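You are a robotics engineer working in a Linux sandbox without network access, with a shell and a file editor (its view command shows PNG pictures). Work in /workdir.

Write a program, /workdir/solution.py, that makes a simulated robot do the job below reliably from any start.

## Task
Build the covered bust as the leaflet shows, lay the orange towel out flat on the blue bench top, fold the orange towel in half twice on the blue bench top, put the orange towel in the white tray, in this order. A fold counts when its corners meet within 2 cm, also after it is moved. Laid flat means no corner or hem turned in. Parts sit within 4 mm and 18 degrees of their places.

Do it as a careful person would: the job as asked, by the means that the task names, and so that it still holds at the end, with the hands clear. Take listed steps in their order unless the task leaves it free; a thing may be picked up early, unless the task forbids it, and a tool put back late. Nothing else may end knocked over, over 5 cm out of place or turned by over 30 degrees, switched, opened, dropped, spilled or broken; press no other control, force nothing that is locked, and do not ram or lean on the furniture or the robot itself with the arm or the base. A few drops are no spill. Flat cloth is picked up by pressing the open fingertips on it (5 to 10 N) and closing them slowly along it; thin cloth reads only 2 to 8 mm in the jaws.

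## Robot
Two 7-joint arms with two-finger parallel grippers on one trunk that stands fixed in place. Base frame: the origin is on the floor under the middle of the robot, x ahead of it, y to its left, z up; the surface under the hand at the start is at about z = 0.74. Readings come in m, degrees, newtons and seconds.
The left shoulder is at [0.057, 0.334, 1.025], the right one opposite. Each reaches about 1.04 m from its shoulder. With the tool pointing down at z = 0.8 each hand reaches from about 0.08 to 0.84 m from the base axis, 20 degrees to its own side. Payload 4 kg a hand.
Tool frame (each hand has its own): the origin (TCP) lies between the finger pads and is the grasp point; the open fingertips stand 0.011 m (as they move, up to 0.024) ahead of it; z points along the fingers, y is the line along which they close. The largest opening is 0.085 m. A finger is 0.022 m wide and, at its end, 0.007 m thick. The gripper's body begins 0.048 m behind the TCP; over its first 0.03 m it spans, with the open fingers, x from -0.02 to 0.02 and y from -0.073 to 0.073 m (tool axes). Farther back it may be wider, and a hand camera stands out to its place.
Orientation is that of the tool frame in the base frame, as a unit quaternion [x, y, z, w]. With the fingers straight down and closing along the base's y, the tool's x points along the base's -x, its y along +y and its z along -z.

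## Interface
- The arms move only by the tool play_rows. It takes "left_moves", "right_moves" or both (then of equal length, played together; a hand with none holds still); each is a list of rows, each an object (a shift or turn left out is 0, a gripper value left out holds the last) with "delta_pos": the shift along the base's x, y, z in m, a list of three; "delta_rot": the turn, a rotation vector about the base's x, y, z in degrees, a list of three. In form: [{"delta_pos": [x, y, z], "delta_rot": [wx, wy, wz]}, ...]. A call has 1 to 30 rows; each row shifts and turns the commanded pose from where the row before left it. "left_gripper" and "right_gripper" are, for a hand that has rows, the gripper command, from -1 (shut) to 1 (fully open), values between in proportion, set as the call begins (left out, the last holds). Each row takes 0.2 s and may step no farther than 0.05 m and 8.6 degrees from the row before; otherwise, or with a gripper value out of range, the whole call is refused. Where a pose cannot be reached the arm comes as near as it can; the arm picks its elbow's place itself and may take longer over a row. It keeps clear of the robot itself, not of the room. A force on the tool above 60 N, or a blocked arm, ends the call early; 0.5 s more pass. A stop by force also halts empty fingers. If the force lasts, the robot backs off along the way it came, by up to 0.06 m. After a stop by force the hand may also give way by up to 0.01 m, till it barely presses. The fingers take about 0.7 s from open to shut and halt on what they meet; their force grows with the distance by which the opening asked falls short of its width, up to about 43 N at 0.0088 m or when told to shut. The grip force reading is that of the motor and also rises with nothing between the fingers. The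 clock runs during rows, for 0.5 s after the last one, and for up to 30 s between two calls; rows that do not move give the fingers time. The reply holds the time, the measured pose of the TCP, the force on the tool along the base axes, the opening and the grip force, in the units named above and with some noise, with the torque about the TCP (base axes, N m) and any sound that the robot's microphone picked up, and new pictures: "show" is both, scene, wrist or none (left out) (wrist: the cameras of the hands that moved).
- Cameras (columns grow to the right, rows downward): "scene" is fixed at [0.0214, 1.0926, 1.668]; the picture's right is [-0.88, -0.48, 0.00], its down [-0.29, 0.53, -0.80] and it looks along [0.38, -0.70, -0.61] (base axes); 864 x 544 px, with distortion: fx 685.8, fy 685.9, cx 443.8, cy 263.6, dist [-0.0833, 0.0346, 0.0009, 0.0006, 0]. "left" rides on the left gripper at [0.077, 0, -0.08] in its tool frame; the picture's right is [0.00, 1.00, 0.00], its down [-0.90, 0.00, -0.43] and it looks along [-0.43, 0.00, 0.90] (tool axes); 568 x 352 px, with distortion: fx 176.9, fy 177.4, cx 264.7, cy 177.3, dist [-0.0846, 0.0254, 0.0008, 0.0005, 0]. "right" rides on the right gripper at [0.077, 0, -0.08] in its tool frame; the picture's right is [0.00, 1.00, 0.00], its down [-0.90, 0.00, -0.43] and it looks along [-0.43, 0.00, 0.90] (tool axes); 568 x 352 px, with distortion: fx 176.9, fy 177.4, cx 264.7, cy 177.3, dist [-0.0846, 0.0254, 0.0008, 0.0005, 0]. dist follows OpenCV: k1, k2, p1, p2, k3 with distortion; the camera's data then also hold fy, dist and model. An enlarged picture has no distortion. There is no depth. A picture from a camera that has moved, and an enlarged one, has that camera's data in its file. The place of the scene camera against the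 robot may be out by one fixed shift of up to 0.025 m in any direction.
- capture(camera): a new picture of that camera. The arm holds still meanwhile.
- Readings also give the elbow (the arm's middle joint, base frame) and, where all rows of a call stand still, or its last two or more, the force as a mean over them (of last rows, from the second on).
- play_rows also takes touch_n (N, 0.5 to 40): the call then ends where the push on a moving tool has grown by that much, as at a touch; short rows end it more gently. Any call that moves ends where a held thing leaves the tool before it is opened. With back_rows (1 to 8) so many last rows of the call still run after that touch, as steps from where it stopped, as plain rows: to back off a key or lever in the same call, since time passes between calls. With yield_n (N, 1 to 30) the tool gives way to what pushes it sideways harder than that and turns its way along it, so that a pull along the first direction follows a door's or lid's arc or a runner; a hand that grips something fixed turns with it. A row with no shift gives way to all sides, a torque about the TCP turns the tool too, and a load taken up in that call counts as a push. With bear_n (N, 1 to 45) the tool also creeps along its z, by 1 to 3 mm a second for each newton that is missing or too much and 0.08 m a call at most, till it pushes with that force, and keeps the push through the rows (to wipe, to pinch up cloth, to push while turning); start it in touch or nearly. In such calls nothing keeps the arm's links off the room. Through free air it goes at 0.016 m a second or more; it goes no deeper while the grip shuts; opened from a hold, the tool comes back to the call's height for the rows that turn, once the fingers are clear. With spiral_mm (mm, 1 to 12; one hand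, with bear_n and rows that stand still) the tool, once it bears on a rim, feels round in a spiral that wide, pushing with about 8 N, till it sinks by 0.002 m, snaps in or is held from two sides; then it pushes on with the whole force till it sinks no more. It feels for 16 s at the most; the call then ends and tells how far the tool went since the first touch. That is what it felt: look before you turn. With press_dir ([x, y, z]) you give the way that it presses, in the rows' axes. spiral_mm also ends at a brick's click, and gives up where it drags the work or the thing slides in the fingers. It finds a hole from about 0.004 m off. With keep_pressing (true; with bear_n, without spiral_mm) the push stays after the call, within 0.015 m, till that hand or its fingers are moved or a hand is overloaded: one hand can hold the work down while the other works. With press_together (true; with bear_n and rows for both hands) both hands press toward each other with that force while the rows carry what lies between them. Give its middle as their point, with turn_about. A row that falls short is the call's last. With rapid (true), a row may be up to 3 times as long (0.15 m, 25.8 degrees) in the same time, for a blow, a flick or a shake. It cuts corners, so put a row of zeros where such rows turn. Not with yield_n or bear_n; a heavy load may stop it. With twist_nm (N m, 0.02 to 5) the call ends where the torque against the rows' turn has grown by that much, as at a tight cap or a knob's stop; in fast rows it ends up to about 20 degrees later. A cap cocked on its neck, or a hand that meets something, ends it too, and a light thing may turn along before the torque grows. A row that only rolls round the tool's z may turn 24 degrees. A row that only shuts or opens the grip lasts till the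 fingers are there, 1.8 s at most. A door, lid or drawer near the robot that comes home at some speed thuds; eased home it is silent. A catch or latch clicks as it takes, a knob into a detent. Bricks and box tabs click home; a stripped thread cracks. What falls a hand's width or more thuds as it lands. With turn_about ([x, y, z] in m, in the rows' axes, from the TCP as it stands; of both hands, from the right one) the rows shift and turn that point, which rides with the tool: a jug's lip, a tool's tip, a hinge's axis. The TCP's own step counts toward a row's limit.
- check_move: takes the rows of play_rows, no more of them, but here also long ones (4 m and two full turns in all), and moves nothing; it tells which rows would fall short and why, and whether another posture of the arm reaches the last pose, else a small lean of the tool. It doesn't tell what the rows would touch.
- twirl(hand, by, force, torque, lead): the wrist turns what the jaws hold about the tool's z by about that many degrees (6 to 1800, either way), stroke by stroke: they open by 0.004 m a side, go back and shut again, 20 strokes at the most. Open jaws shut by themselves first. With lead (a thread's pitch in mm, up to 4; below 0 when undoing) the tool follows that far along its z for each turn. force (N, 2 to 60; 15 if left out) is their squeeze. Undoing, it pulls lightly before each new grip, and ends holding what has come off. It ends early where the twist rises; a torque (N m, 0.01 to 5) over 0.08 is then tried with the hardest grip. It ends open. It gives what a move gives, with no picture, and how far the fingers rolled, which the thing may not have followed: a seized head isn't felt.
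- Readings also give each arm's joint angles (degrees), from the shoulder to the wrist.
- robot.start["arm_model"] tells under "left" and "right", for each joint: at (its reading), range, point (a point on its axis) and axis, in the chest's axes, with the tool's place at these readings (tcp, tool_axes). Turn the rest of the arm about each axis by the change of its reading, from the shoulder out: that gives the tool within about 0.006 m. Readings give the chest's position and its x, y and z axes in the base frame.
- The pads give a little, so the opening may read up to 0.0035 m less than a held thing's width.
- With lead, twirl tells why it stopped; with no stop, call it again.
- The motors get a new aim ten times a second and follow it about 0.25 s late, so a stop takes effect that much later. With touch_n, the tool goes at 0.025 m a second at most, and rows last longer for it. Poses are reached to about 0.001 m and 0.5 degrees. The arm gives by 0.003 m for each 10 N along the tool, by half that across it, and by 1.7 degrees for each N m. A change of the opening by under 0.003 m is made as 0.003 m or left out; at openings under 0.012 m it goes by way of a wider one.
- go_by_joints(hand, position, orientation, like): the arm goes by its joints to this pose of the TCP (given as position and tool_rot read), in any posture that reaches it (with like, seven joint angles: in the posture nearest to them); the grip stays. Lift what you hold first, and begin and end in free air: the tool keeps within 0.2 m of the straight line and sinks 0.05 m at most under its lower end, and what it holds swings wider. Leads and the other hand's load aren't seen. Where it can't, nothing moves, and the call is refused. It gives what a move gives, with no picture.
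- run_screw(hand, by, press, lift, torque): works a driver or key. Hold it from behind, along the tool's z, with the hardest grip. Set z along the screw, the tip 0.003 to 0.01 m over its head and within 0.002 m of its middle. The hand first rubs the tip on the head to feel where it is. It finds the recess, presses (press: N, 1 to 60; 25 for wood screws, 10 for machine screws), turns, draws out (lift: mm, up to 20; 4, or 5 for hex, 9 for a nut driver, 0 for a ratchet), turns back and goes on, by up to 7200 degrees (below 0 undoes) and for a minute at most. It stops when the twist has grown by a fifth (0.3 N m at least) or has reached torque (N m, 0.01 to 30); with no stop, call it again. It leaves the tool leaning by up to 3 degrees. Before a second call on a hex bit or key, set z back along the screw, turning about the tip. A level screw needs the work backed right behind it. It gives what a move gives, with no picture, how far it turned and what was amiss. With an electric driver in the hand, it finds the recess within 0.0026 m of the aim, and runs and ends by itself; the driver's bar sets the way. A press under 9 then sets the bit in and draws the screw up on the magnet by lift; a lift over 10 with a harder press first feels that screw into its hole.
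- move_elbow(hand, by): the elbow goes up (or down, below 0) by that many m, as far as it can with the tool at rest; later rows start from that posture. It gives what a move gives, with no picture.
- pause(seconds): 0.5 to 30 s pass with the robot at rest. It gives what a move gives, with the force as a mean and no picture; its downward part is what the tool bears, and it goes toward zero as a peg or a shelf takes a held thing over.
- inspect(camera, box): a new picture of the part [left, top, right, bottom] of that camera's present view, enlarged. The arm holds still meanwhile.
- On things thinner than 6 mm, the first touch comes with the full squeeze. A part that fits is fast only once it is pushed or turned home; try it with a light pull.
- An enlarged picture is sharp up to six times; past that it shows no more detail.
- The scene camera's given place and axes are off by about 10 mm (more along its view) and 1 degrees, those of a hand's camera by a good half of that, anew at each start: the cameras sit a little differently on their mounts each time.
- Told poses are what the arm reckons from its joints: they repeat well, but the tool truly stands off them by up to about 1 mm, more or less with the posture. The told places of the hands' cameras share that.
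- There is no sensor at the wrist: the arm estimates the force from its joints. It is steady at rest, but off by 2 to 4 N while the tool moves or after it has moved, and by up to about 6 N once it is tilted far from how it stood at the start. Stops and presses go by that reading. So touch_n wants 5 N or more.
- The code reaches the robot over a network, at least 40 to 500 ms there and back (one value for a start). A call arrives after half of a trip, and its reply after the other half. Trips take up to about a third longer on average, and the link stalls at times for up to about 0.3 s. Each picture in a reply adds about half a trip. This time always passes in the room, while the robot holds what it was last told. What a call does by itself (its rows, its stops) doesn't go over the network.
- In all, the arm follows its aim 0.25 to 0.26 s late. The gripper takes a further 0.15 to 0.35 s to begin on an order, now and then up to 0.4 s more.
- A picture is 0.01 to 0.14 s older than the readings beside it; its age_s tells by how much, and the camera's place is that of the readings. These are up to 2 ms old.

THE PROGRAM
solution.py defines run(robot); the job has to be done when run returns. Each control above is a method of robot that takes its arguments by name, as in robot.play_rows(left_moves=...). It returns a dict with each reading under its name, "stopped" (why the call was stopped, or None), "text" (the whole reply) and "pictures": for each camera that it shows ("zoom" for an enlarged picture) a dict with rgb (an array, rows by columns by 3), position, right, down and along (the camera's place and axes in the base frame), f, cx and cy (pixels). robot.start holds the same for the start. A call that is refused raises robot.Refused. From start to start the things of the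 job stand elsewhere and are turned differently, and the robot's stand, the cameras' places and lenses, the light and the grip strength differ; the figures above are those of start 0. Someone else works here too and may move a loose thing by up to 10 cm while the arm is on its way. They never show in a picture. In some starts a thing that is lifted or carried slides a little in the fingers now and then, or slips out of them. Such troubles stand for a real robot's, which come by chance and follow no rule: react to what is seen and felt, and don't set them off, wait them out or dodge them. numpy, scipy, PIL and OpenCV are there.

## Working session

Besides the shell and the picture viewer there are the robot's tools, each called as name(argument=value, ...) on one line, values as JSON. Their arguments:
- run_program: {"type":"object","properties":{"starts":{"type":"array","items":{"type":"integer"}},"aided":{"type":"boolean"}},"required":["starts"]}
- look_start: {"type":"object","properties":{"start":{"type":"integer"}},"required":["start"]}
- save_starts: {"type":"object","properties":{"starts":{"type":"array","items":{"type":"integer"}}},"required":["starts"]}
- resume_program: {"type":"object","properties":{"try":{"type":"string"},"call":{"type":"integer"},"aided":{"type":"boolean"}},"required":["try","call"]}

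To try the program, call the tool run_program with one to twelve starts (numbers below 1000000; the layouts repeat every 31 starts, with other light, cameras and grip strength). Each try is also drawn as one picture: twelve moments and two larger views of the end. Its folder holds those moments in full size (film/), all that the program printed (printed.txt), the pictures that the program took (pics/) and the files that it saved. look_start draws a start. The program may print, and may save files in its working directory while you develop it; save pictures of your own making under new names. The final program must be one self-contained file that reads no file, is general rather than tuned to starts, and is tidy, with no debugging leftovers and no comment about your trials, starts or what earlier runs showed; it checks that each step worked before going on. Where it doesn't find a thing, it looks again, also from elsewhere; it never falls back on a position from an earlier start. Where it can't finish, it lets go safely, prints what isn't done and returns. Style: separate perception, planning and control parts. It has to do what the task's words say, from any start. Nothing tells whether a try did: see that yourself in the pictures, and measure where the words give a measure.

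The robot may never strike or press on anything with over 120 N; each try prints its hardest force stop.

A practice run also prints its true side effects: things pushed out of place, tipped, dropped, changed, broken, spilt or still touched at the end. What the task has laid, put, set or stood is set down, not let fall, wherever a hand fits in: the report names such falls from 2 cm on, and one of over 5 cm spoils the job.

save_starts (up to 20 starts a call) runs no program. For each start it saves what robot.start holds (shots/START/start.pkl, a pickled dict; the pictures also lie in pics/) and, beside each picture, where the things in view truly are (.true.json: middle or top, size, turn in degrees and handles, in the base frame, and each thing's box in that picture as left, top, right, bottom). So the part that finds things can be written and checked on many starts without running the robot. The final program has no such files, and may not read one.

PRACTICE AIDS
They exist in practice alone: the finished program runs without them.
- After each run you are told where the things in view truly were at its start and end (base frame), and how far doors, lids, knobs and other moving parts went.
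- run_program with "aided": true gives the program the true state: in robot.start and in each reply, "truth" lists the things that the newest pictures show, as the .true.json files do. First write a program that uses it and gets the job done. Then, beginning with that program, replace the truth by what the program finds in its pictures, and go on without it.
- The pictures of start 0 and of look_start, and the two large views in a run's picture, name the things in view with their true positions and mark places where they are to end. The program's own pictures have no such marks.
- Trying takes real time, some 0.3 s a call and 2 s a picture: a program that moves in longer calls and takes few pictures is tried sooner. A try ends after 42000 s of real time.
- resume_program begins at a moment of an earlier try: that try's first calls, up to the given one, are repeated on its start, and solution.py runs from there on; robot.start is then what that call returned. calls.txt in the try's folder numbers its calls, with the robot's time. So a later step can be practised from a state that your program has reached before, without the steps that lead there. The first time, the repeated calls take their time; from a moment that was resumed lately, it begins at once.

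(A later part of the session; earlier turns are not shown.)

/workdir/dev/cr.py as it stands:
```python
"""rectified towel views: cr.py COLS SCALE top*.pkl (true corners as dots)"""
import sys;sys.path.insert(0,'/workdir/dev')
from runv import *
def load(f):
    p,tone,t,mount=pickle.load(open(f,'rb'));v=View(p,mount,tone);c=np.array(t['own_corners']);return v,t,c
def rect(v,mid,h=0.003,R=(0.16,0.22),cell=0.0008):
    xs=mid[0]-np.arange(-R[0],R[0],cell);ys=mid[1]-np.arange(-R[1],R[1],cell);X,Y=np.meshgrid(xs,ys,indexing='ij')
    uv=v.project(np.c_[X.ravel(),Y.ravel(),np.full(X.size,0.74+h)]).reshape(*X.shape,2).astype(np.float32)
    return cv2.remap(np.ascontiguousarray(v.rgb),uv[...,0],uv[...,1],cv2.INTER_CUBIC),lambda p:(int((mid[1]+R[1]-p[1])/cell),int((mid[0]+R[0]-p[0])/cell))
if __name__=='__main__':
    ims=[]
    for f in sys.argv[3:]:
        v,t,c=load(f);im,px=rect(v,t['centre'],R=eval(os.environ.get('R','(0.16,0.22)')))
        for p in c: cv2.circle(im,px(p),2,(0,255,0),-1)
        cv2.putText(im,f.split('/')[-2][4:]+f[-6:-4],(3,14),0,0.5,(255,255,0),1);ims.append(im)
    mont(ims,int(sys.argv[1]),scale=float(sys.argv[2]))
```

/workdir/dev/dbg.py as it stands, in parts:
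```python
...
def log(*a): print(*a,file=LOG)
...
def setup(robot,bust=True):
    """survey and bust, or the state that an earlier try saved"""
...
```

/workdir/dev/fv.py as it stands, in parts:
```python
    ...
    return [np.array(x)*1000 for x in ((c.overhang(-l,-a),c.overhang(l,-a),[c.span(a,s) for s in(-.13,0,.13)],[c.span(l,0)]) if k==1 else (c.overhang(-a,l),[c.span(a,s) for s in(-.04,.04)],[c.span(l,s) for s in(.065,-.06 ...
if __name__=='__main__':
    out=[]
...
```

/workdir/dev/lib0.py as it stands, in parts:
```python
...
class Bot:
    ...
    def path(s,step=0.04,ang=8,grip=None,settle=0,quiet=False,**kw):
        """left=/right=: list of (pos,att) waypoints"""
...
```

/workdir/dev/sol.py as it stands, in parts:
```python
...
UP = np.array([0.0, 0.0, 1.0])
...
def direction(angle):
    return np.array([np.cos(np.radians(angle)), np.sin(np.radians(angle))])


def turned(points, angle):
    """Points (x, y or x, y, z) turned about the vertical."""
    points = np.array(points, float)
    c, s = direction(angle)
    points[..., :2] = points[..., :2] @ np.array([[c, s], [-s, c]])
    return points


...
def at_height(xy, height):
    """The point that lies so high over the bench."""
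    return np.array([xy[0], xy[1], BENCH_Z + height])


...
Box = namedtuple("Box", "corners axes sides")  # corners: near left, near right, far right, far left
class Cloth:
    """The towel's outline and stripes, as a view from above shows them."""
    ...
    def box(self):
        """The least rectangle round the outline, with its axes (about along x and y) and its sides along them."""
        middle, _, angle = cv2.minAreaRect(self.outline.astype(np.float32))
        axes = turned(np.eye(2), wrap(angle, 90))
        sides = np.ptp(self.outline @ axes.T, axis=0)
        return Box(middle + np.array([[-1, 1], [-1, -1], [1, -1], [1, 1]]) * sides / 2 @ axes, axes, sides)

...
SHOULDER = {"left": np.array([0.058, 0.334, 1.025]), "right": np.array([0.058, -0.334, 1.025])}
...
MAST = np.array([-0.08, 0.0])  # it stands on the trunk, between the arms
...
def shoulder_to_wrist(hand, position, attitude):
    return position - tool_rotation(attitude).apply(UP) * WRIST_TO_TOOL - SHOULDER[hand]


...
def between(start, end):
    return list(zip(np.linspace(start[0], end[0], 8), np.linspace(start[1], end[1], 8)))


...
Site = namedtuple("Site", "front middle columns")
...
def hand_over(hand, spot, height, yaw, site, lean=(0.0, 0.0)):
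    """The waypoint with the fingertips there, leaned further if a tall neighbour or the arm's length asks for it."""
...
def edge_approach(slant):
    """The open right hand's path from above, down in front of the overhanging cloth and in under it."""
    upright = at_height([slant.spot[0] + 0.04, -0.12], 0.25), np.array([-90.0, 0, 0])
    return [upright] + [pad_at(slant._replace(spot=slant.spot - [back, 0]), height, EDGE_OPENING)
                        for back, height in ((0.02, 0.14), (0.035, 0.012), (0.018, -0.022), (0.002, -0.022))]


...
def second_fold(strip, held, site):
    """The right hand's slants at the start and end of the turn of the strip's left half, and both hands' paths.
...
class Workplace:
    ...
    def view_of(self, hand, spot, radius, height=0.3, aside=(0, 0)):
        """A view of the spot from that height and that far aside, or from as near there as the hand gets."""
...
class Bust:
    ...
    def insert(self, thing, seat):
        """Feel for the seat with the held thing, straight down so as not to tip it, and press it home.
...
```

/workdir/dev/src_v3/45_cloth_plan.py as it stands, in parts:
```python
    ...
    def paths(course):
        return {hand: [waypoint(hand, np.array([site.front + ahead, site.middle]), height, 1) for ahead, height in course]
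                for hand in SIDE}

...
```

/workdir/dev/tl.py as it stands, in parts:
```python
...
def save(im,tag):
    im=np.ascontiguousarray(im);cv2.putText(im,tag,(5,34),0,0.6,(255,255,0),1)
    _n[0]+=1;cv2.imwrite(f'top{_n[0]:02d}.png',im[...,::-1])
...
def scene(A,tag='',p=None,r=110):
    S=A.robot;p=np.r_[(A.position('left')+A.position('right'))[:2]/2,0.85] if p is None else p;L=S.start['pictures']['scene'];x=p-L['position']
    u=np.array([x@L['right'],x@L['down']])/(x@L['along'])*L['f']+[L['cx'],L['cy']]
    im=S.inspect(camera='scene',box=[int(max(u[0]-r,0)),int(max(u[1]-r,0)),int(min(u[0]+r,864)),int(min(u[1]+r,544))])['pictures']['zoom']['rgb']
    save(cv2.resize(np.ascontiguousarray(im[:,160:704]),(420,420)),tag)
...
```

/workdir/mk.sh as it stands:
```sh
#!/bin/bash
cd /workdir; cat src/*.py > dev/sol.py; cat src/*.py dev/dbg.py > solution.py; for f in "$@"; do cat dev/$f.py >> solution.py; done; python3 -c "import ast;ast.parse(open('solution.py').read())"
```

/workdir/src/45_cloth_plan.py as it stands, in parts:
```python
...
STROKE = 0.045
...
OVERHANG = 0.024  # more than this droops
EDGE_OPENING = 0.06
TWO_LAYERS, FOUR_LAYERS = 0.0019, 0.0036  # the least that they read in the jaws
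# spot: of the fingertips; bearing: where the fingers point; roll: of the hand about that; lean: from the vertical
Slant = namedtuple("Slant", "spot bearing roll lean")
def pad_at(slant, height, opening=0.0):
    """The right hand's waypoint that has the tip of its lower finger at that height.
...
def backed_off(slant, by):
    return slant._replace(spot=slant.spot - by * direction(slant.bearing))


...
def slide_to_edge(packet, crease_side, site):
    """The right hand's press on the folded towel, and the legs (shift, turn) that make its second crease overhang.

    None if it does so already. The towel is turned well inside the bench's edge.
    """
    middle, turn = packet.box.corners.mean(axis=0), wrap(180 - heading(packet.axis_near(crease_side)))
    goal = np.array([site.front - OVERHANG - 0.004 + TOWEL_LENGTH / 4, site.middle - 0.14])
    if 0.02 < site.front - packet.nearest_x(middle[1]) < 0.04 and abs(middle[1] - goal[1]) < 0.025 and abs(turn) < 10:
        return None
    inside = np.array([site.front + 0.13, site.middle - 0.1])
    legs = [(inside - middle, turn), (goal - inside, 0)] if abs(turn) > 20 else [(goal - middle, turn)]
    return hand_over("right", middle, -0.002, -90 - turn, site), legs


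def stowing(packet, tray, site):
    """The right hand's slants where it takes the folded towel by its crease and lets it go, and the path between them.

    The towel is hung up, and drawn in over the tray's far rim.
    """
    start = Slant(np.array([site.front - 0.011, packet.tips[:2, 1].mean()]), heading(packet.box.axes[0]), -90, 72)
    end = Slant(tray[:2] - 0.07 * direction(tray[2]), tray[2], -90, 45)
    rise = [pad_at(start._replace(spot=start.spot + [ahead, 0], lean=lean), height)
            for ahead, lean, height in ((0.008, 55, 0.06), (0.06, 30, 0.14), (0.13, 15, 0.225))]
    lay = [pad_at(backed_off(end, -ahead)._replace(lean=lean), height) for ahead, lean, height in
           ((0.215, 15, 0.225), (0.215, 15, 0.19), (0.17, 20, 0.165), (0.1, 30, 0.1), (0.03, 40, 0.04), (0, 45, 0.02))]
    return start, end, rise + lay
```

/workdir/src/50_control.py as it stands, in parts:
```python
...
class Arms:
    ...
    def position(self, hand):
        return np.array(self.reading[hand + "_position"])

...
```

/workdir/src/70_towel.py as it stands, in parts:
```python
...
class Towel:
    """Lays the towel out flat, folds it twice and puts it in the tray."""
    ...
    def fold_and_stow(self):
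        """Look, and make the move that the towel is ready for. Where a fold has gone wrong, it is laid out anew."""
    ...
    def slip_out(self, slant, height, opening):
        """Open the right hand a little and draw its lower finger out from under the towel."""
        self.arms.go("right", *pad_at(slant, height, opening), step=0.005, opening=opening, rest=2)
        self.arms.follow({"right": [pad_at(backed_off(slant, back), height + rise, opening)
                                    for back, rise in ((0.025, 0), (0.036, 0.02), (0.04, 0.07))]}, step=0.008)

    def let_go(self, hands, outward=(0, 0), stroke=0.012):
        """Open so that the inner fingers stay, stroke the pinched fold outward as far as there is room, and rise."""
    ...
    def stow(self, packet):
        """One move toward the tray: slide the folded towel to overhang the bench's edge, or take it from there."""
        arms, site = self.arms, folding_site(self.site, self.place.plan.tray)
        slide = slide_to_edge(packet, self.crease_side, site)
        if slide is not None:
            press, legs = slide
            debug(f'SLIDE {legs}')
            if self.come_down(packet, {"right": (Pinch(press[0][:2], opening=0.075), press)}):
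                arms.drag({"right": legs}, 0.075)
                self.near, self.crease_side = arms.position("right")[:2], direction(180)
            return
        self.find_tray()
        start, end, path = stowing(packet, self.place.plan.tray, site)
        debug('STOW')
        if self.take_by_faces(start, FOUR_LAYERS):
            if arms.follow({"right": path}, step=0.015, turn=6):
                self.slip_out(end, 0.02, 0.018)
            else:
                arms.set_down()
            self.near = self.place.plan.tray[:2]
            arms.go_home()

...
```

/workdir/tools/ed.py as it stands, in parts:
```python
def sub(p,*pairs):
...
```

```bash
cd /workdir && cat src/60_bust.py; nproc; free -g
```

```text
# ======================================================================================
# Job: the bust
# ======================================================================================


class Bust:
    """Builds the bust on its stand with the left hand and covers it."""

    hand = "left"
    order = (*PARTS, COVER)

    def __init__(self, place):
        self.place, self.arms, self.poses = place, place.arms, place.poses
        self.nose_seen = False

    def build(self):
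        built = self.place.built
        for _ in range(24):
            goal = self.check_stand()
            if len(built) == len(self.order):
                return
            self.add(self.order[len(built)], goal)
        raise Trouble(f"the {self.order[min(len(built), 3)].name} could not be put in its place")

    def sight(self, thing):
        """Look at the thing from above, and more widely if it is not at its last place. Returns the view, or None."""
        near = {STAND: 0.1, COVER: 0.14}.get(thing, 0.06)
        for radius in (near, near + 0.12, near) if self.poses[thing] is not None else ():
            view = self.place.view_of(self.hand, self.poses[thing], radius, 0.36 if thing is COVER else 0.3)
            others = [pose for other, pose in self.poses.items()
                      if other in PARTS and other not in (thing, *self.place.built) and pose is not None]
            pose = find([view], thing, taken=others)
            debug('sight', thing, pose)
            if pose is not None:
                moved = np.linalg.norm(pose[:2] - self.poses[thing][:2])
                self.poses[thing] = pose if thing is not STAND else np.r_[pose[:2], self.poses[thing][2]]
                if moved < 0.03:
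                    return view
            elif radius > near:
                break
        return None

    def locate(self, thing):
        """Find the thing wherever it is, and stand it up if it has fallen over. Returns a view of it."""
        view = self.sight(thing)
        for _ in range(5):
            if view is None:
                self.place.survey(SURVEY[1:4])
                view = self.sight(thing)
            if view is None and thing in PARTS:
                self.poses[thing] = None
                self.stand_up(thing)
                view = self.sight(thing)
        if view is None:
            raise Trouble(f"the {thing.name} was not found upright")
        return view

    def covered(self):
        """Whether the cover shows on the stand."""
        view = self.place.view_of(self.hand, self.poses[STAND], 0.14, 0.4)
        debug('cover check', COVER, find([view], COVER, 0.014), 0.014)
        return not gone(view, COVER, *seat_pose(COVER, self.poses[STAND]))

    def check_stand(self):
        """Look at the stand and at what was last put on it. Returns the pose that the next thing is to have."""
        built = self.place.built
        if COVER in built:
            if self.covered():
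                return None
            built.remove(COVER)
        view = self.locate(STAND)
        nose = nose_heading(view, self.poses[STAND])
        if nose is not None and not (self.nose_seen and abs(wrap(nose - self.poses[STAND][2])) < 3):
            self.poses[STAND][2], self.nose_seen = nose, True
        debug(f'nose {nose}')
        if not self.nose_seen:
            raise Trouble("the lettering of the stand was not found")
        while built and not self.shows_seated(view, built[-1]):
            view = self.place.view_of(self.hand, self.poses[STAND], 0.07, 0.25, (-0.04, 0))
            if not self.shows_seated(view, built[-1]):
                self.poses[built.pop()] = None
        thing = self.order[len(built)]
        goal, level = seat_pose(thing, self.poses[STAND])
        peg = None if thing is COVER else find_peg(view, goal, level + HOLDS[thing].peg)
        debug(f'peg {None if peg is None else 1000 * (peg - goal[:2])}')
        return goal if peg is None else np.r_[peg, goal[2]]

    def shows_seated(self, view, part):
        pose, level = seat_pose(part, self.poses[STAND])
        inside = silhouette(view, part, pose, level, 0.003)
        share = (mask_of(view, part)[::3, ::3] & inside).sum() / max(inside.sum(), 1)
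        debug(f'seated {part.name} {share:.2f}')
        return share > 0.7

    def add(self, thing, goal):
        """One try at taking the thing and setting it in its place."""
        arms, hand, place, hold = self.arms, self.hand, self.place, HOLDS[thing]
        rise, level = 0.16 if thing is COVER else hold.peg + 0.03, hold.seat[1]
        self.locate(thing)
        grasp, goal, gap = choose_grasp(hand, thing, self.poses[thing], goal, level, rise, place.obstacles(thing, *place.built))
        debug(f'grasp {grasp} gap {gap:.3f}')
        if gap < 0.004:
            self.make_room(thing)
            return
        position, attitude = hand_on(hand, thing, grasp, goal, level) if self.pick(thing, grasp) else (None, None)
        if position is None:
            return
        if (self.carry(thing, (position + rise * UP, attitude))
                and not gone(arms.look(hand, at_height(self.poses[STAND], 0.02), 0.09), STAND, self.poses[STAND])
                and self.insert(thing, position)):
            self.let_go(thing)
            debug('released', thing, goal, level)
            place.built.append(thing)
        elif self.holds(thing):
            if np.linalg.norm((arms.position(hand) - position)[:2]) < 0.02:
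                arms.go(hand, np.r_[arms.position(hand)[:2], position[2] + rise], step=0.01)
            self.put_down(thing, grasp, self.poses[thing])
        else:
            debug('LOST')
            arms.go(hand, at_height(arms.position(hand), max(0.24, arms.position(hand)[2] - BENCH_Z)), opening=FULL_OPENING)

    def holds(self, thing):
        return abs(self.arms.width(self.hand) - HOLDS[thing].width) < 0.006

    def pick(self, thing, grasp):
        """Close the hand on the upright thing. False if it is not where it was seen."""
        arms, hand, hold = self.arms, self.hand, HOLDS[thing]
        position, attitude = hand_on(hand, thing, grasp, self.poses[thing])
        above = (0.04 if thing is COVER else thing.height + 0.045 - hold.point[2]) * UP
        if not self.place.travel(hand, (position + above, attitude), opening=hold.opening):
            arms.go_home()
            return False
        if gone(arms.look(hand, position, 0.06), thing, self.poses[thing]):
            debug('gone')
            return False
        if arms.follow({hand: [(position + 0.6 * above, attitude), (position, attitude)]}, step=0.01, touch_n=10):
            arms.grip([hand], hold.width + 0.003, rest=2)
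            arms.grip([hand], 0, rest=3)
            debug('gripped')
            if self.holds(thing):
                return True
        self.let_go(thing)
        return False

    def carry(self, thing, goal):
        arms, hand, balls = self.arms, self.hand, thing.solid.balls
        turn = Rotation.from_euler("z", self.poses[thing][2], degrees=True)
        load = np.c_[(arms.rotation(hand).inv() * turn).apply(balls[:, :3] - HOLDS[thing].point), balls[:, 3] + 0.002]
        arrived = self.place.travel(hand, goal, thing, load, step=0.025, turn=6)
        debug(f'carried {arrived}')
        return arrived and self.holds(thing)

    def insert(self, thing, seat):
        """Feel for the seat with the held thing, straight down so as not to tip it, and press it home.

        The thing may have slid in the fingers, so a stop well below another one also counts as the seat.
        """
        arms, hand, depth = self.arms, self.hand, HOLDS[thing].peg
        if not arms.go(hand, seat + (depth + 0.025) * UP, step=0.005, touch_n=8):
            arms.shift(hand, 0.02 * UP)
            return False
        stops, offsets = [], list(turned(probe_offsets(), arms.yaw[hand]))
        while offsets and self.holds(thing):
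            spot = seat[:2] + offsets.pop(0)
            highest = max([height for height, _ in stops], default=depth)
            arms.go(hand, np.r_[spot, arms.position(hand)[2]], rest=1)
            arms.go(hand, np.r_[spot, seat[2] - 0.001], step=0.002, touch_n=7)
            debug(f'probe {(spot - seat[:2]) * 1000} {1000 * (arms.position(hand) - seat)}')
            for force, sunk in ((15, 0.001), (22, 0.003)) if thing in PARTS else ():
                if arms.position(hand)[2] < seat[2] + highest - sunk:
                    arms.grip([hand], 0, rest=6, bear_n=force, press_dir=DOWN)
                    debug(f'pressed {1000 * (arms.position(hand) - seat)}')
            height = arms.position(hand)[2] - seat[2]
            if height < max(0.5 * depth, highest - 0.7 * depth):
                return height > -0.012 and self.holds(thing)
            stops.append((height, spot - seat[:2]))
            lowest, offset = min(stops, key=lambda stop: stop[0])
            if lowest < height - 0.7 * depth and len(stops) < 30:
                offsets.insert(0, offset)
            arms.go(hand, np.r_[spot, seat[2] + height + depth + 0.003], step=0.01)
        return False

    def let_go(self, thing):
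        self.arms.grip([self.hand], HOLDS[thing].opening, rest=4)
        self.arms.shift(self.hand, 0.06 * UP, step=0.02)

    def put_down(self, thing, grasp, pose):
        """Stand the held thing on the bench."""
        position, attitude = hand_on(self.hand, thing, grasp, pose)
        self.carry(thing, (position + 0.04 * UP, attitude))
        self.arms.go(self.hand, position - 0.004 * UP, attitude, step=0.003, touch_n=7)
        self.let_go(thing)
        self.poses[thing] = pose

    def make_room(self, thing):
        """Move away the loose thing that stands nearest to this one, or else this one itself."""
        place = self.place
        loose = [other for other in self.order if other not in place.built and self.poses[other] is not None]
        loose.sort(key=lambda other: (other is thing, np.linalg.norm(self.poses[other][:2] - self.poses[thing][:2])))
        for other in loose:
            self.locate(other)
            pose, columns = self.poses[other], place.obstacles(other)
            spot = free_spots(place.plan, place.obstacles())[0]
            grasp, goal, gap = choose_grasp(self.hand, other, pose, np.r_[spot, pose[2]], 0.0, 0.03, columns)
            if gap > 0.002 and self.pick(other, grasp):
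                self.put_down(other, grasp, goal)
                return

    def stand_up(self, part):
        """One try at finding a fallen part and standing it up."""
        arms, hand, place = self.arms, self.hand, self.place
        for spot in sorted(place.plan.patches(part.material), key=lambda spot: np.linalg.norm(spot - [0.5, 0.25]))[:4]:
            if not reachable(hand, *leaned_to_reach(hand, at_height(spot, 0.1), np.array([120.0, 0, 0]))):
                continue
            views = [place.view_of(hand, spot, 0.07, 0.24, 0.13 * direction(angle)) for angle in (90, 180, 270)]
            fallen = find_fallen(views + [place.view_of(hand, spot, 0.07)], part, spot)
            debug(f'fallen {spot * 1000} {None if fallen is None else (fallen[0].apply(UP) * 100, fallen[1] * 1000)}', part, np.r_[spot, 0])
            if fallen is None:
                continue
            columns = place.obstacles(part)
            free = free_spots(place.plan, columns)[0]
            moves = righting_moves(hand, part, *fallen, free, columns)
            for taking, setting, width in islice(moves, 25):
                back = [end[0] - 0.06 * tool_rotation(end[1]).apply(UP) for end in (taking, setting)]
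                high = [(at_height(end[0], 0.14), end[1]) for end in (taking, setting)]
                if arms.can_follow({hand: [high[0], taking, *high, setting]}):
                    break
            else:
                continue
            debug(f'righting {taking} {setting} {width}')
            if not (place.travel(hand, (back[0], taking[1]), opening=width + 0.018) or arms.go(hand, back[0], taking[1])):
                return
            arms.go(hand, *taking, step=0.008, touch_n=10)
            arms.grip([hand], width + 0.003, rest=2)
            arms.grip([hand], 0, rest=3)
            debug('righting grip')
            if arms.width(hand) > width / 2:
                arms.shift(hand, 0.06 * UP, step=0.02)
                load = np.array([[0, 0, 0.01, 0.06]])
                if place.travel(hand, (setting[0] + 0.025 * UP, setting[1]), part, load, step=0.025, turn=6):
                    arms.go(hand, setting[0] - 0.004 * UP, step=0.004, touch_n=6)
            debug(f'righting set {1000 * (arms.position(hand) - setting[0])}')
            arms.grip([hand], min(width + 0.03, FULL_OPENING), rest=4)
            arms.shift(hand, -0.07 * arms.rotation(hand).apply(UP), step=0.015)
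            self.poses[part] = np.r_[free, 0]
            return


2
               total        used        free      shared  buff/cache   available
Mem:               3           0           3           0           0           3
Swap:              0           0           0
```

```bash
cd /workdir && cat tools/ed.py && python3 - <<'E'
import sys;sys.path.insert(0,'tools')
from ed import sub
sub('src/45_cloth_plan.py',
 ('''    """The right hand's slants where it takes the folded towel by its crease and lets it go, and the path between them.

    The towel is hung up, and drawn in over the tray's far rim.
    """''','''    """The right hand's slant where it takes the folded towel by its crease, and its path from there into the tray.

    The towel is hung up, and drawn in over the tray's far rim.
    """'''),
 ("end = Slant(tray[:2] - 0.07 * direction(tray[2]), tray[2], -90, 45)","end = Slant(tray[:2] - 0.06 * direction(tray[2]), tray[2], -90, 15)"),
 ('''    lay = [pad_at(backed_off(end, -ahead)._replace(lean=lean), height) for ahead, lean, height in
           ((0.215, 15, 0.225), (0.215, 15, 0.19), (0.17, 20, 0.165), (0.1, 30, 0.1), (0.03, 40, 0.04), (0, 45, 0.02))]
    return start, end, rise + lay''','''    lay = [pad_at(backed_off(end, -ahead), height) for ahead, height in
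           ((0.205, 0.225), (0.205, 0.19), (0.16, 0.165), (0.095, 0.1), (0.028, 0.036), (0, 0.011))]
    return start, rise + lay'''))
sub('src/70_towel.py',
 ("start, end, path = stowing(packet, self.place.plan.tray, site)","tray = self.place.plan.tray\n        start, path = stowing(packet, tray, site)"),
 ("self.slip_out(end, 0.02, 0.018)",'self.let_go(["right"], -direction(tray[2]), STROKE)'),
 ("self.near = self.place.plan.tray[:2]","self.near = tray[:2]"))
E
cat > dev/d3.py <<'E'

STEPS=3
def run(robot):
    S,A,P=setup(robot);T=Towel(P);T.crease_side=direction(90);T.near=np.array([T.site.front+0.08,-0.06]);T.spread=lambda c:log('REJECTED')
    f=A.follow
    def fol(paths,**k):
        if len(paths.get('right',()))==9:
            for a,b in((0,5),(5,7),(7,9)): ok=f({'right':paths['right'][a:b]},**k);scene(A,f'c{b}',r=75,p=A.position('right')-0.08*UP)
            return ok
        return f(paths,**k)
    A.follow=fol
    try: T.fold_and_stow();log('DONE')
    except Trouble as e: log(e)
    scene(A,'end',r=60,p=at_height(P.plan.tray,0.01))
    v=P.view_of('right',P.plan.tray[:2],0.15,0.16,(0,0.22));save(cv2.resize(v.rgb[:,108:460],(330,330)),'side')
E
./mk.sh x d3; cat dev/both.py; cat tools/last.sh
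```

```text
def sub(p,*pairs):
    p='/workdir/'+p;s=open(p).read()
    for a,b in pairs:
        if isinstance(a,tuple): i=s.index(a[0]);j=s.index(a[1],i) if a[1] else len(s);s=s[:i]+b+s[j:]
        else:
            assert a in s,a
            s=s.replace(a,b)
    open(p,'w').write(s)
"""both.py RUN... : rectified top views and x pictures"""
import sys;sys.path.insert(0,'/workdir/dev')
from cr import *
ims=[]
for r in sys.argv[2:]:
    d=glob.glob(f'/workdir/runs/{r}*')[0]
    for f in sorted(glob.glob(d+'/top*.pkl')):
        v,t,c=load(f);im,px=rect(v,t['centre'],0.005,R=(0.165,0.165) if t['lies_open']<0.3 else (0.22,0.22),cell=0.001 if t['lies_open']<0.3 else 0.00133)
        for p in c: cv2.circle(im,px(p),1,(0,255,0),-1)
        cv2.putText(im,r+':'+f[-6:-4],(3,14),0,0.5,(255,255,0),1);ims.append(im[:330,:330])
    ims+=[cv2.imread(f)[...,::-1] for f in sorted(glob.glob(d+'/x*.png'))]
mont(ims,int(sys.argv[1]),scale=min(1,4.6/int(sys.argv[1])))
#!/bin/bash
# last.sh N COLS SCALE : logs and pictures of the last N runs
cd /workdir; ds=$(ls -d runs/* | tail -$1)
for d in $ds; do grep -v " [lr] \[\[\|^state\|site\|^True" $d/log.txt | sed 's/| w .*//; s/array//g; s/, /,/g; s/  */ /g; s/area.*misfit/misfit/' | cut -c1-170; done
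[ -n "$2" ] && python3 tools/mont.py $2 $3 $(for d in $ds; do ls $d/x*.png; done)
```

resume_program(try="102_start1", call=247, aided=true)

```text
start 1: the program ran to its end; ended at 482 s after 29 calls; force stops 0; side effects: none; picture: runs/104_start1/film.png
truly, at the start (base frame, m): walnut plinth middle [0.424, 0.153, 0.761], turned -116.0 degrees; grey bust neck middle [0.521, 0.388, 0.772], turned -122.0 degrees; grey bust head middle [0.532, 0.096, 0.773], turned 123.0 degrees; clear dust cover middle [0.708, 0.323, 0.825], turned -138.0 degrees; orange towel middle [0.571, -0.214, 0.759], its own corners [[0.532, -0.182, 0.741], [0.63, -0.111, 0.754], [0.62, -0.21, 0.769], [0.516, -0.348, 0.741]], 30% lying open; blue bench top top [0.72, -0.15, 0.74], turned -90.0 degrees; white tray top [0.56, -0.52, 0.744], turned -90.0 degrees; bust stand middle [0.665, 0.14, 0.757], turned -90.0 degrees; white tray middle [0.56, -0.52, 0.755], turned -90.0 degrees; leaflet middle [0.876, -0.218, 0.873], turned -78.0 degrees
truly, at the end (base frame, m): walnut plinth middle [0.666, 0.118, 0.781], turned -91.0 degrees; grey bust neck middle [0.666, 0.122, 0.814], turned -90.0 degrees; grey bust head middle [0.665, 0.148, 0.863], turned -90.0 degrees; clear dust cover middle [0.665, 0.138, 0.839], turned -137.0 degrees; orange towel middle [0.43, -0.1, 0.743], its own corners [[0.52, -0.156, 0.746], [0.514, -0.159, 0.746], [0.524, -0.166, 0.742], [0.522, -0.166, 0.741]], 27% lying open; blue bench top top [0.72, -0.15, 0.74], turned -90.0 degrees; white tray top [0.56, -0.523, 0.744], turned -90.0 degrees; bust stand middle [0.665, 0.14, 0.757], turned -90.0 degrees
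```

```bash
cd /workdir && cut -c1-230 runs/104_start1/log.txt; python3 dev/both.py 4 104
```

```text
state /workdir/runs/087_start1/state.pkl
#6 t432 site (np.float64(0.359), np.float64(-0.17999999999999988)) | w 85.3 F [-0.2, 2.2, -1.2] j7 -50
#8 t435 VIEW1 [[381, -161, 7], [378, -153, 6], [371, -164, 2], [371, -162, 1]] open 0.27 top 14 SPREAD 14 area 0.26 whole True misfit 6 sides [143.  185.7 140.6 184.4]
#8 t435 QUARTERED | w 85.3 F [0.1, -0.2, -0.5] j7 91
#8 t435 SLIDE [(array([0.1, 0. ]), 87.3369996547699), (array([-0.1, -0. ]), 0)] | w 85.3 F [0.1, -0.2, -0.5] j7 91
#18 t455 VIEW2 [[520, -156, 6], [514, -159, 6], [524, -166, 2], [522, -166, 1]] open 0.27 top 12 SPREAD 13 area 0.25 whole True misfit 6 sides [181.5 140.5 187.3 140.2]
#18 t455 QUARTERED | w 85.3 F [-0.2, 0.7, 0.2] j7 91
#20 t458 tray [ 562.5 -522.5    0. ] [0.56, -0.523, 0.755] | w 85.3 F [0.2, 1.0, -0.2] j7 91
#20 t458 STOW | w 85.3 F [0.2, 1.0, -0.2] j7 91
  SHORT right hand out of reach, approached as far as the arm can: row 19 (row 19: joint 4 at its end (1 is at the shoulder); short by 0.006 m and 1.0 degrees)
#23 t468 VIEW3 [[520, -156, 6], [514, -159, 6], [524, -166, 2], [522, -166, 1]] open 0.27 top 12 SPREAD 13 area 0.25 whole True misfit 5 sides [181.5 140.5 187.3 140.3]
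#23 t468 QUARTERED | w 85.3 F [-0.6, 1.1, 1.0] j7 91
#25 t472 tray [ 562.5 -522.5    0. ] [0.56, -0.523, 0.755] | w 85.3 F [-0.2, 2.5, 0.6] j7 91
#25 t472 STOW | w 85.3 F [-0.2, 2.5, 0.6] j7 91
  SHORT right hand out of reach, approached as far as the arm can: row 19 (row 19: joint 4 at its end (1 is at the shoulder); short by 0.006 m and 1.0 degrees)
the towel did not come to lie as it should
#27 end [[520, -156, 6], [514, -159, 6], [524, -166, 2], [522, -166, 1]] open 0.27 top 12 w 85.3 59.8
  SHORT right hand out of reach, approached as far as the arm can: row 2 (row 2: joint 4 at its end (1 is at the shoulder); short by 0.021 m and 2.0 degrees)
```

View /workdir/view/a.png

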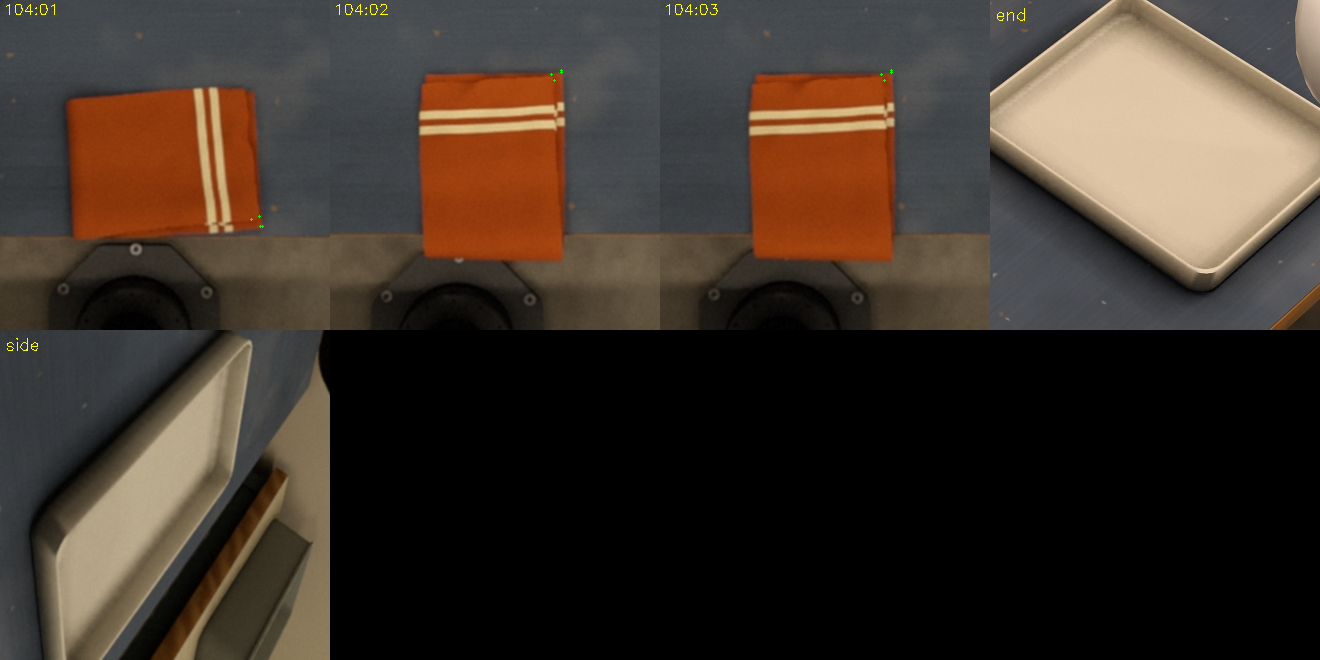

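```bash
cd /workdir && cat > dev/k2.py <<'E'
import sys;sys.path.insert(0,'/workdir/dev')
from sol import *
np.set_printoptions(precision=0,suppress=True,linewidth=200)
class Fake:
    def __init__(s,c,ax): s.box=Box(np.array(c),turned(np.eye(2),ax),None);s.quadrilateral=(s.box.corners,0);s.tips=s.box.corners
    axis_near=Cloth.axis_near
def stats(h,path):
    W=[w for a,b in zip(path,path[1:]) for w in between(a,b)]
    wr=np.array([shoulder_to_wrist(h,*w) for w in W]);d=np.linalg.norm(wr,axis=1);m=np.linalg.norm((wr+SHOULDER[h])[:,:2]-MAST,axis=1)
    return f"span {1000*d.min():.0f}@{d.argmin()/8:.1f}..{1000*d.max():.0f} mast {1000*m.min():.0f}@{m.argmin()/8:.1f} leans {np.array([np.linalg.norm(w[1][1:]) for w in path])}"
if __name__=='__main__':
  for E in(.31,.36,.41,.46):
    site=Site(E,0.04,np.zeros((0,4)));print('E',E)
    al=direction(97);c0=np.array([E-0.024,0.04+0.172]);strip=Fake([c0,c0-0.375*al,c0-0.375*al+0.137*direction(7),c0+0.137*direction(7)],7)
    held=hand_over('left',c0+0.137*direction(7)-0.017*al,0.008,97,site)
    start,end,fl=second_fold(strip,held,site)
    print(' f2 app',stats('right',edge_approach(start)));print(' f2',stats('right',fl['right']))
    for y in map(float,sys.argv[1:]):
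        c1=np.array([E-0.028,y-0.0685]);pk=Fake([c1+[0,.137],c1,c1+[.1875,0],c1+[.1875,.137]],0)
        for by in(-0.15,0.05):
            start,path=stowing(pk,np.r_[E+0.2,by-0.37,0],site)
            if by<0: print(' y',y,'app',stats('right',edge_approach(start)))
            print('    stow',by,stats('right',[pad_at(start,0.002)]+path))
E
python3 dev/k2.py -0.1 -0.06
```

```text
E 0.31
 f2 app span 334@0.6..446 mast 106@2.4 leans [ 0. 71. 66. 72. 72.]
 f2 span 321@3.4..388 mast 104@0.4 leans [69. 64. 62. 64. 68. 75. 75.]
 y -0.1 app span 237@1.4..447 mast 108@1.9 leans [ 0. 42. 72. 72. 72.]
    stow -0.15 span 235@0.5..603 mast 118@0.0 leans [72. 27. 30. 15. 15. 15. 15. 15. 15. 15.]
    stow 0.05 span 235@0.5..574 mast 118@0.0 leans [72. 27. 30. 15. 15. 15. 15. 15. 15. 15.]
 y -0.06 app span 279@1.4..447 mast 106@0.9 leans [ 0. 61. 56. 61. 67.]
    stow -0.15 span 274@1.1..603 mast 106@0.0 leans [61. 55. 30. 15. 15. 15. 15. 15. 15. 15.]
    stow 0.05 span 274@1.1..574 mast 106@0.0 leans [61. 55. 30. 15. 15. 15. 15. 15. 15. 15.]
E 0.36
 f2 app span 339@0.6..479 mast 137@1.9 leans [ 0. 72. 72. 72. 72.]
 f2 span 334@4.2..390 mast 132@1.9 leans [72. 73. 73. 74. 74. 75. 75.]
 y -0.1 app span 234@1.4..480 mast 136@1.9 leans [ 0. 46. 72. 72. 72.]
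    stow -0.15 span 240@0.5..646 mast 150@0.0 leans [72. 35. 30. 15. 15. 15. 15. 15. 15. 15.]
    stow 0.05 span 240@0.5..619 mast 150@0.0 leans [72. 35. 30. 15. 15. 15. 15. 15. 15. 15.]
 y -0.06 app span 269@0.8..480 mast 110@1.9 leans [ 0. 72. 72. 72. 72.]
    stow -0.15 span 277@0.9..646 mast 127@0.0 leans [72. 55. 30. 15. 15. 15. 15. 15. 15. 15.]
    stow 0.05 span 277@0.9..619 mast 127@0.0 leans [72. 55. 30. 15. 15. 15. 15. 15. 15. 15.]
E 0.41
 f2 app span 353@0.6..515 mast 185@1.9 leans [ 0. 72. 72. 72. 72.]
 f2 span 337@3.4..394 mast 182@1.9 leans [72. 73. 73. 74. 74. 75. 75.]
 y -0.1 app span 239@1.4..516 mast 174@1.9 leans [ 0. 51. 72. 72. 72.]
    stow -0.15 span 251@0.6..690 mast 190@0.0 leans [72. 44. 30. 15. 15. 15. 15. 15. 15. 15.]
    stow 0.05 span 251@0.6..665 mast 190@0.0 leans [72. 44. 30. 15. 15. 15. 15. 15. 15. 15.]
 y -0.06 app span 274@0.8..516 mast 154@1.9 leans [ 0. 72. 72. 72. 72.]
    stow -0.15 span 286@0.9..690 mast 173@0.0 leans [72. 55. 30. 15. 15. 15. 15. 15. 15. 15.]
    stow 0.05 span 286@0.9..665 mast 173@0.0 leans [72. 55. 30. 15. 15. 15. 15. 15. 15. 15.]
E 0.46
 f2 app span 372@0.8..552 mast 234@1.9 leans [ 0. 72. 72. 72. 72.]
 f2 span 348@3.2..405 mast 232@1.9 leans [72. 73. 73. 74. 74. 75. 75.]
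 y -0.1 app span 250@1.4..554 mast 216@1.9 leans [ 0. 58. 72. 72. 72.]
    stow -0.15 span 267@0.8..695 mast 234@0.0 leans [72. 55. 30. 15. 22. 20. 15. 15. 15. 15.]
    stow 0.05 span 267@0.8..699 mast 234@0.0 leans [72. 55. 30. 15. 17. 15. 15. 15. 15. 15.]
 y -0.06 app span 283@0.9..554 mast 201@1.9 leans [ 0. 72. 72. 72. 72.]
    stow -0.15 span 303@0.8..695 mast 220@0.0 leans [72. 55. 30. 15. 22. 20. 15. 15. 15. 15.]
    stow 0.05 span 303@0.8..699 mast 220@0.0 leans [72. 55. 30. 15. 17. 15. 15. 15. 15. 15.]
```

```bash
cd /workdir && python3 - <<'E'
import sys;sys.path.insert(0,'tools')
from ed import sub
sub('src/45_cloth_plan.py',
 ("site.middle - 0.14])","LEVEL_Y])"),
 ("abs(middle[1] - goal[1]) < 0.025","abs(middle[1] - LEVEL_Y) < 0.015"),
 ("inside = np.array([site.front + 0.13, site.middle - 0.1])","inside = np.array([site.front + 0.13, LEVEL_Y])"),
 ("EDGE_OPENING = 0.06\n","EDGE_OPENING = 0.06\nLEVEL_Y = -0.063  # where the right hand can point straight ahead, with its wrist between the shoulder and the mast\n"))
E
./mk.sh x d3; python3 dev/k2.py -0.078 -0.048 | grep -v "f2\|stow 0.05"
```

```text
E 0.31
 y -0.078 app span 262@0.8..447 mast 106@2.6 leans [ 0. 66. 61. 67. 72.]
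    stow -0.15 span 256@0.6..603 mast 106@0.0 leans [67. 38. 30. 15. 15. 15. 15. 15. 15. 15.]
 y -0.048 app span 289@1.4..447 mast 105@0.9 leans [ 0. 59. 54. 59. 64.]
    stow -0.15 span 286@1.1..603 mast 108@0.0 leans [58. 55. 30. 15. 15. 15. 15. 15. 15. 15.]
E 0.36
 y -0.078 app span 256@1.2..480 mast 120@1.9 leans [ 0. 57. 72. 72. 72.]
    stow -0.15 span 260@0.8..646 mast 136@0.0 leans [72. 46. 30. 15. 15. 15. 15. 15. 15. 15.]
 y -0.048 app span 280@0.8..480 mast 106@1.9 leans [ 0. 72. 71. 72. 72.]
    stow -0.15 span 289@0.9..646 mast 122@0.0 leans [72. 55. 30. 15. 15. 15. 15. 15. 15. 15.]
E 0.41
 y -0.078 app span 259@1.2..516 mast 162@1.9 leans [ 0. 62. 72. 72. 72.]
    stow -0.15 span 269@0.9..690 mast 180@0.0 leans [72. 55. 30. 15. 15. 15. 15. 15. 15. 15.]
 y -0.048 app span 284@0.8..516 mast 150@1.9 leans [ 0. 72. 72. 72. 72.]
    stow -0.15 span 298@0.9..690 mast 169@0.0 leans [72. 55. 30. 15. 15. 15. 15. 15. 15. 15.]
E 0.46
 y -0.078 app span 266@0.9..554 mast 207@1.9 leans [ 0. 72. 72. 72. 72.]
    stow -0.15 span 287@0.8..695 mast 226@0.0 leans [72. 55. 30. 15. 22. 20. 15. 15. 15. 15.]
 y -0.048 app span 295@0.9..554 mast 198@1.9 leans [ 0. 72. 72. 72. 72.]
    stow -0.15 span 314@0.8..695 mast 217@0.0 leans [72. 55. 30. 15. 22. 20. 15. 15. 15. 15.]
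```

resume_program(try="102_start1", call=247, aided=true)

```text
start 1: the program ran to its end; ended at 514 s after 43 calls; force stops 0; side effects: none; picture: runs/105_start1/film.png
truly, at the start (base frame, m): walnut plinth middle [0.424, 0.153, 0.761], turned -116.0 degrees; grey bust neck middle [0.521, 0.388, 0.772], turned -122.0 degrees; grey bust head middle [0.532, 0.096, 0.773], turned 123.0 degrees; clear dust cover middle [0.708, 0.323, 0.825], turned -138.0 degrees; orange towel middle [0.571, -0.214, 0.759], its own corners [[0.532, -0.182, 0.741], [0.63, -0.111, 0.754], [0.62, -0.21, 0.769], [0.516, -0.348, 0.741]], 30% lying open; blue bench top top [0.72, -0.15, 0.74], turned -90.0 degrees; white tray top [0.56, -0.52, 0.744], turned -90.0 degrees; bust stand middle [0.665, 0.14, 0.757], turned -90.0 degrees; white tray middle [0.56, -0.52, 0.755], turned -90.0 degrees; leaflet middle [0.876, -0.218, 0.873], turned -78.0 degrees
truly, at the end (base frame, m): walnut plinth middle [0.666, 0.118, 0.781], turned -91.0 degrees; grey bust neck middle [0.666, 0.122, 0.814], turned -90.0 degrees; grey bust head middle [0.665, 0.148, 0.863], turned -90.0 degrees; clear dust cover middle [0.665, 0.138, 0.839], turned -137.0 degrees; orange towel middle [0.565, -0.527, 0.747], its own corners [[0.652, -0.593, 0.749], [0.658, -0.587, 0.748], [0.661, -0.591, 0.745], [0.645, -0.594, 0.745]], 26% lying open; blue bench top top [0.72, -0.15, 0.74], turned -90.0 degrees; white tray top [0.56, -0.523, 0.744], turned -90.0 degrees; white tray middle [0.56, -0.523, 0.755], turned -90.0 degrees; leaflet middle [0.876, -0.218, 0.873], turned -78.0 degrees
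```

```bash
cd /workdir; cut -c1-230 runs/105_start1/log.txt; python3 dev/both.py 4 105
```

```text
state /workdir/runs/087_start1/state.pkl
#6 t432 site (np.float64(0.359), np.float64(-0.17999999999999988)) | w 85.3 F [-0.2, 2.2, -1.2] j7 -50
#8 t436 VIEW1 [[381, -161, 7], [378, -153, 6], [371, -164, 2], [371, -162, 1]] open 0.27 top 14 SPREAD 14 area 0.26 whole True misfit 7 sides [142.7 185.7 140.3 184.4]
#8 t436 QUARTERED | w 85.3 F [0.1, -0.3, 0.0] j7 91
#8 t436 SLIDE [(array([0.1, 0. ]), 86.95522499084473), (array([-0.1,  0. ]), 0)] | w 85.3 F [0.1, -0.3, 0.0] j7 91
#18 t455 VIEW2 [[521, -121, 6], [514, -124, 6], [524, -131, 2], [522, -131, 1]] open 0.27 top 12 SPREAD 13 area 0.26 whole True misfit 7 sides [184.1 140.7 186.4 140.2]
#18 t455 QUARTERED | w 85.3 F [-1.4, 0.9, 0.1] j7 91
#20 t459 tray [ 557.5 -522.5    0. ] [0.56, -0.523, 0.755] | w 85.3 F [-1.1, 0.6, -0.4] j7 91
#20 t459 STOW | w 85.3 F [-1.1, 0.6, -0.4] j7 91
#26 t474 by faces 4.4 | w 85.3 F [-0.8, 1.1, -0.1] j7 91
#29 c5 [[719, -592, 23], [708, -585, 17], [690, -593, 32], [676, -588, 17]] open 0.07 top 204 w 85.3 4.1
#31 c7 [[718, -593, 5], [713, -587, 4], [689, -595, 8], [670, -589, 5]] open 0.18 top 115 w 85.3 4.1
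#33 c9 [[663, -591, 8], [664, -587, 7], [665, -590, 5], [649, -593, 5]] open 0.23 top 32 w 85.3 4.4
#40 t510 VIEW3 [[652, -593, 9], [658, -587, 8], [661, -591, 5], [645, -594, 5]] open 0.26 top 17 SPREAD 16 area 0.25 whole True misfit 4 sides [181.5 136.3 195.4 136.1]
REJECTED
the towel did not come to lie as it should
#41 end [[652, -593, 9], [658, -587, 8], [661, -591, 5], [645, -594, 5]] open 0.26 top 17 w 85.3 85.3
```

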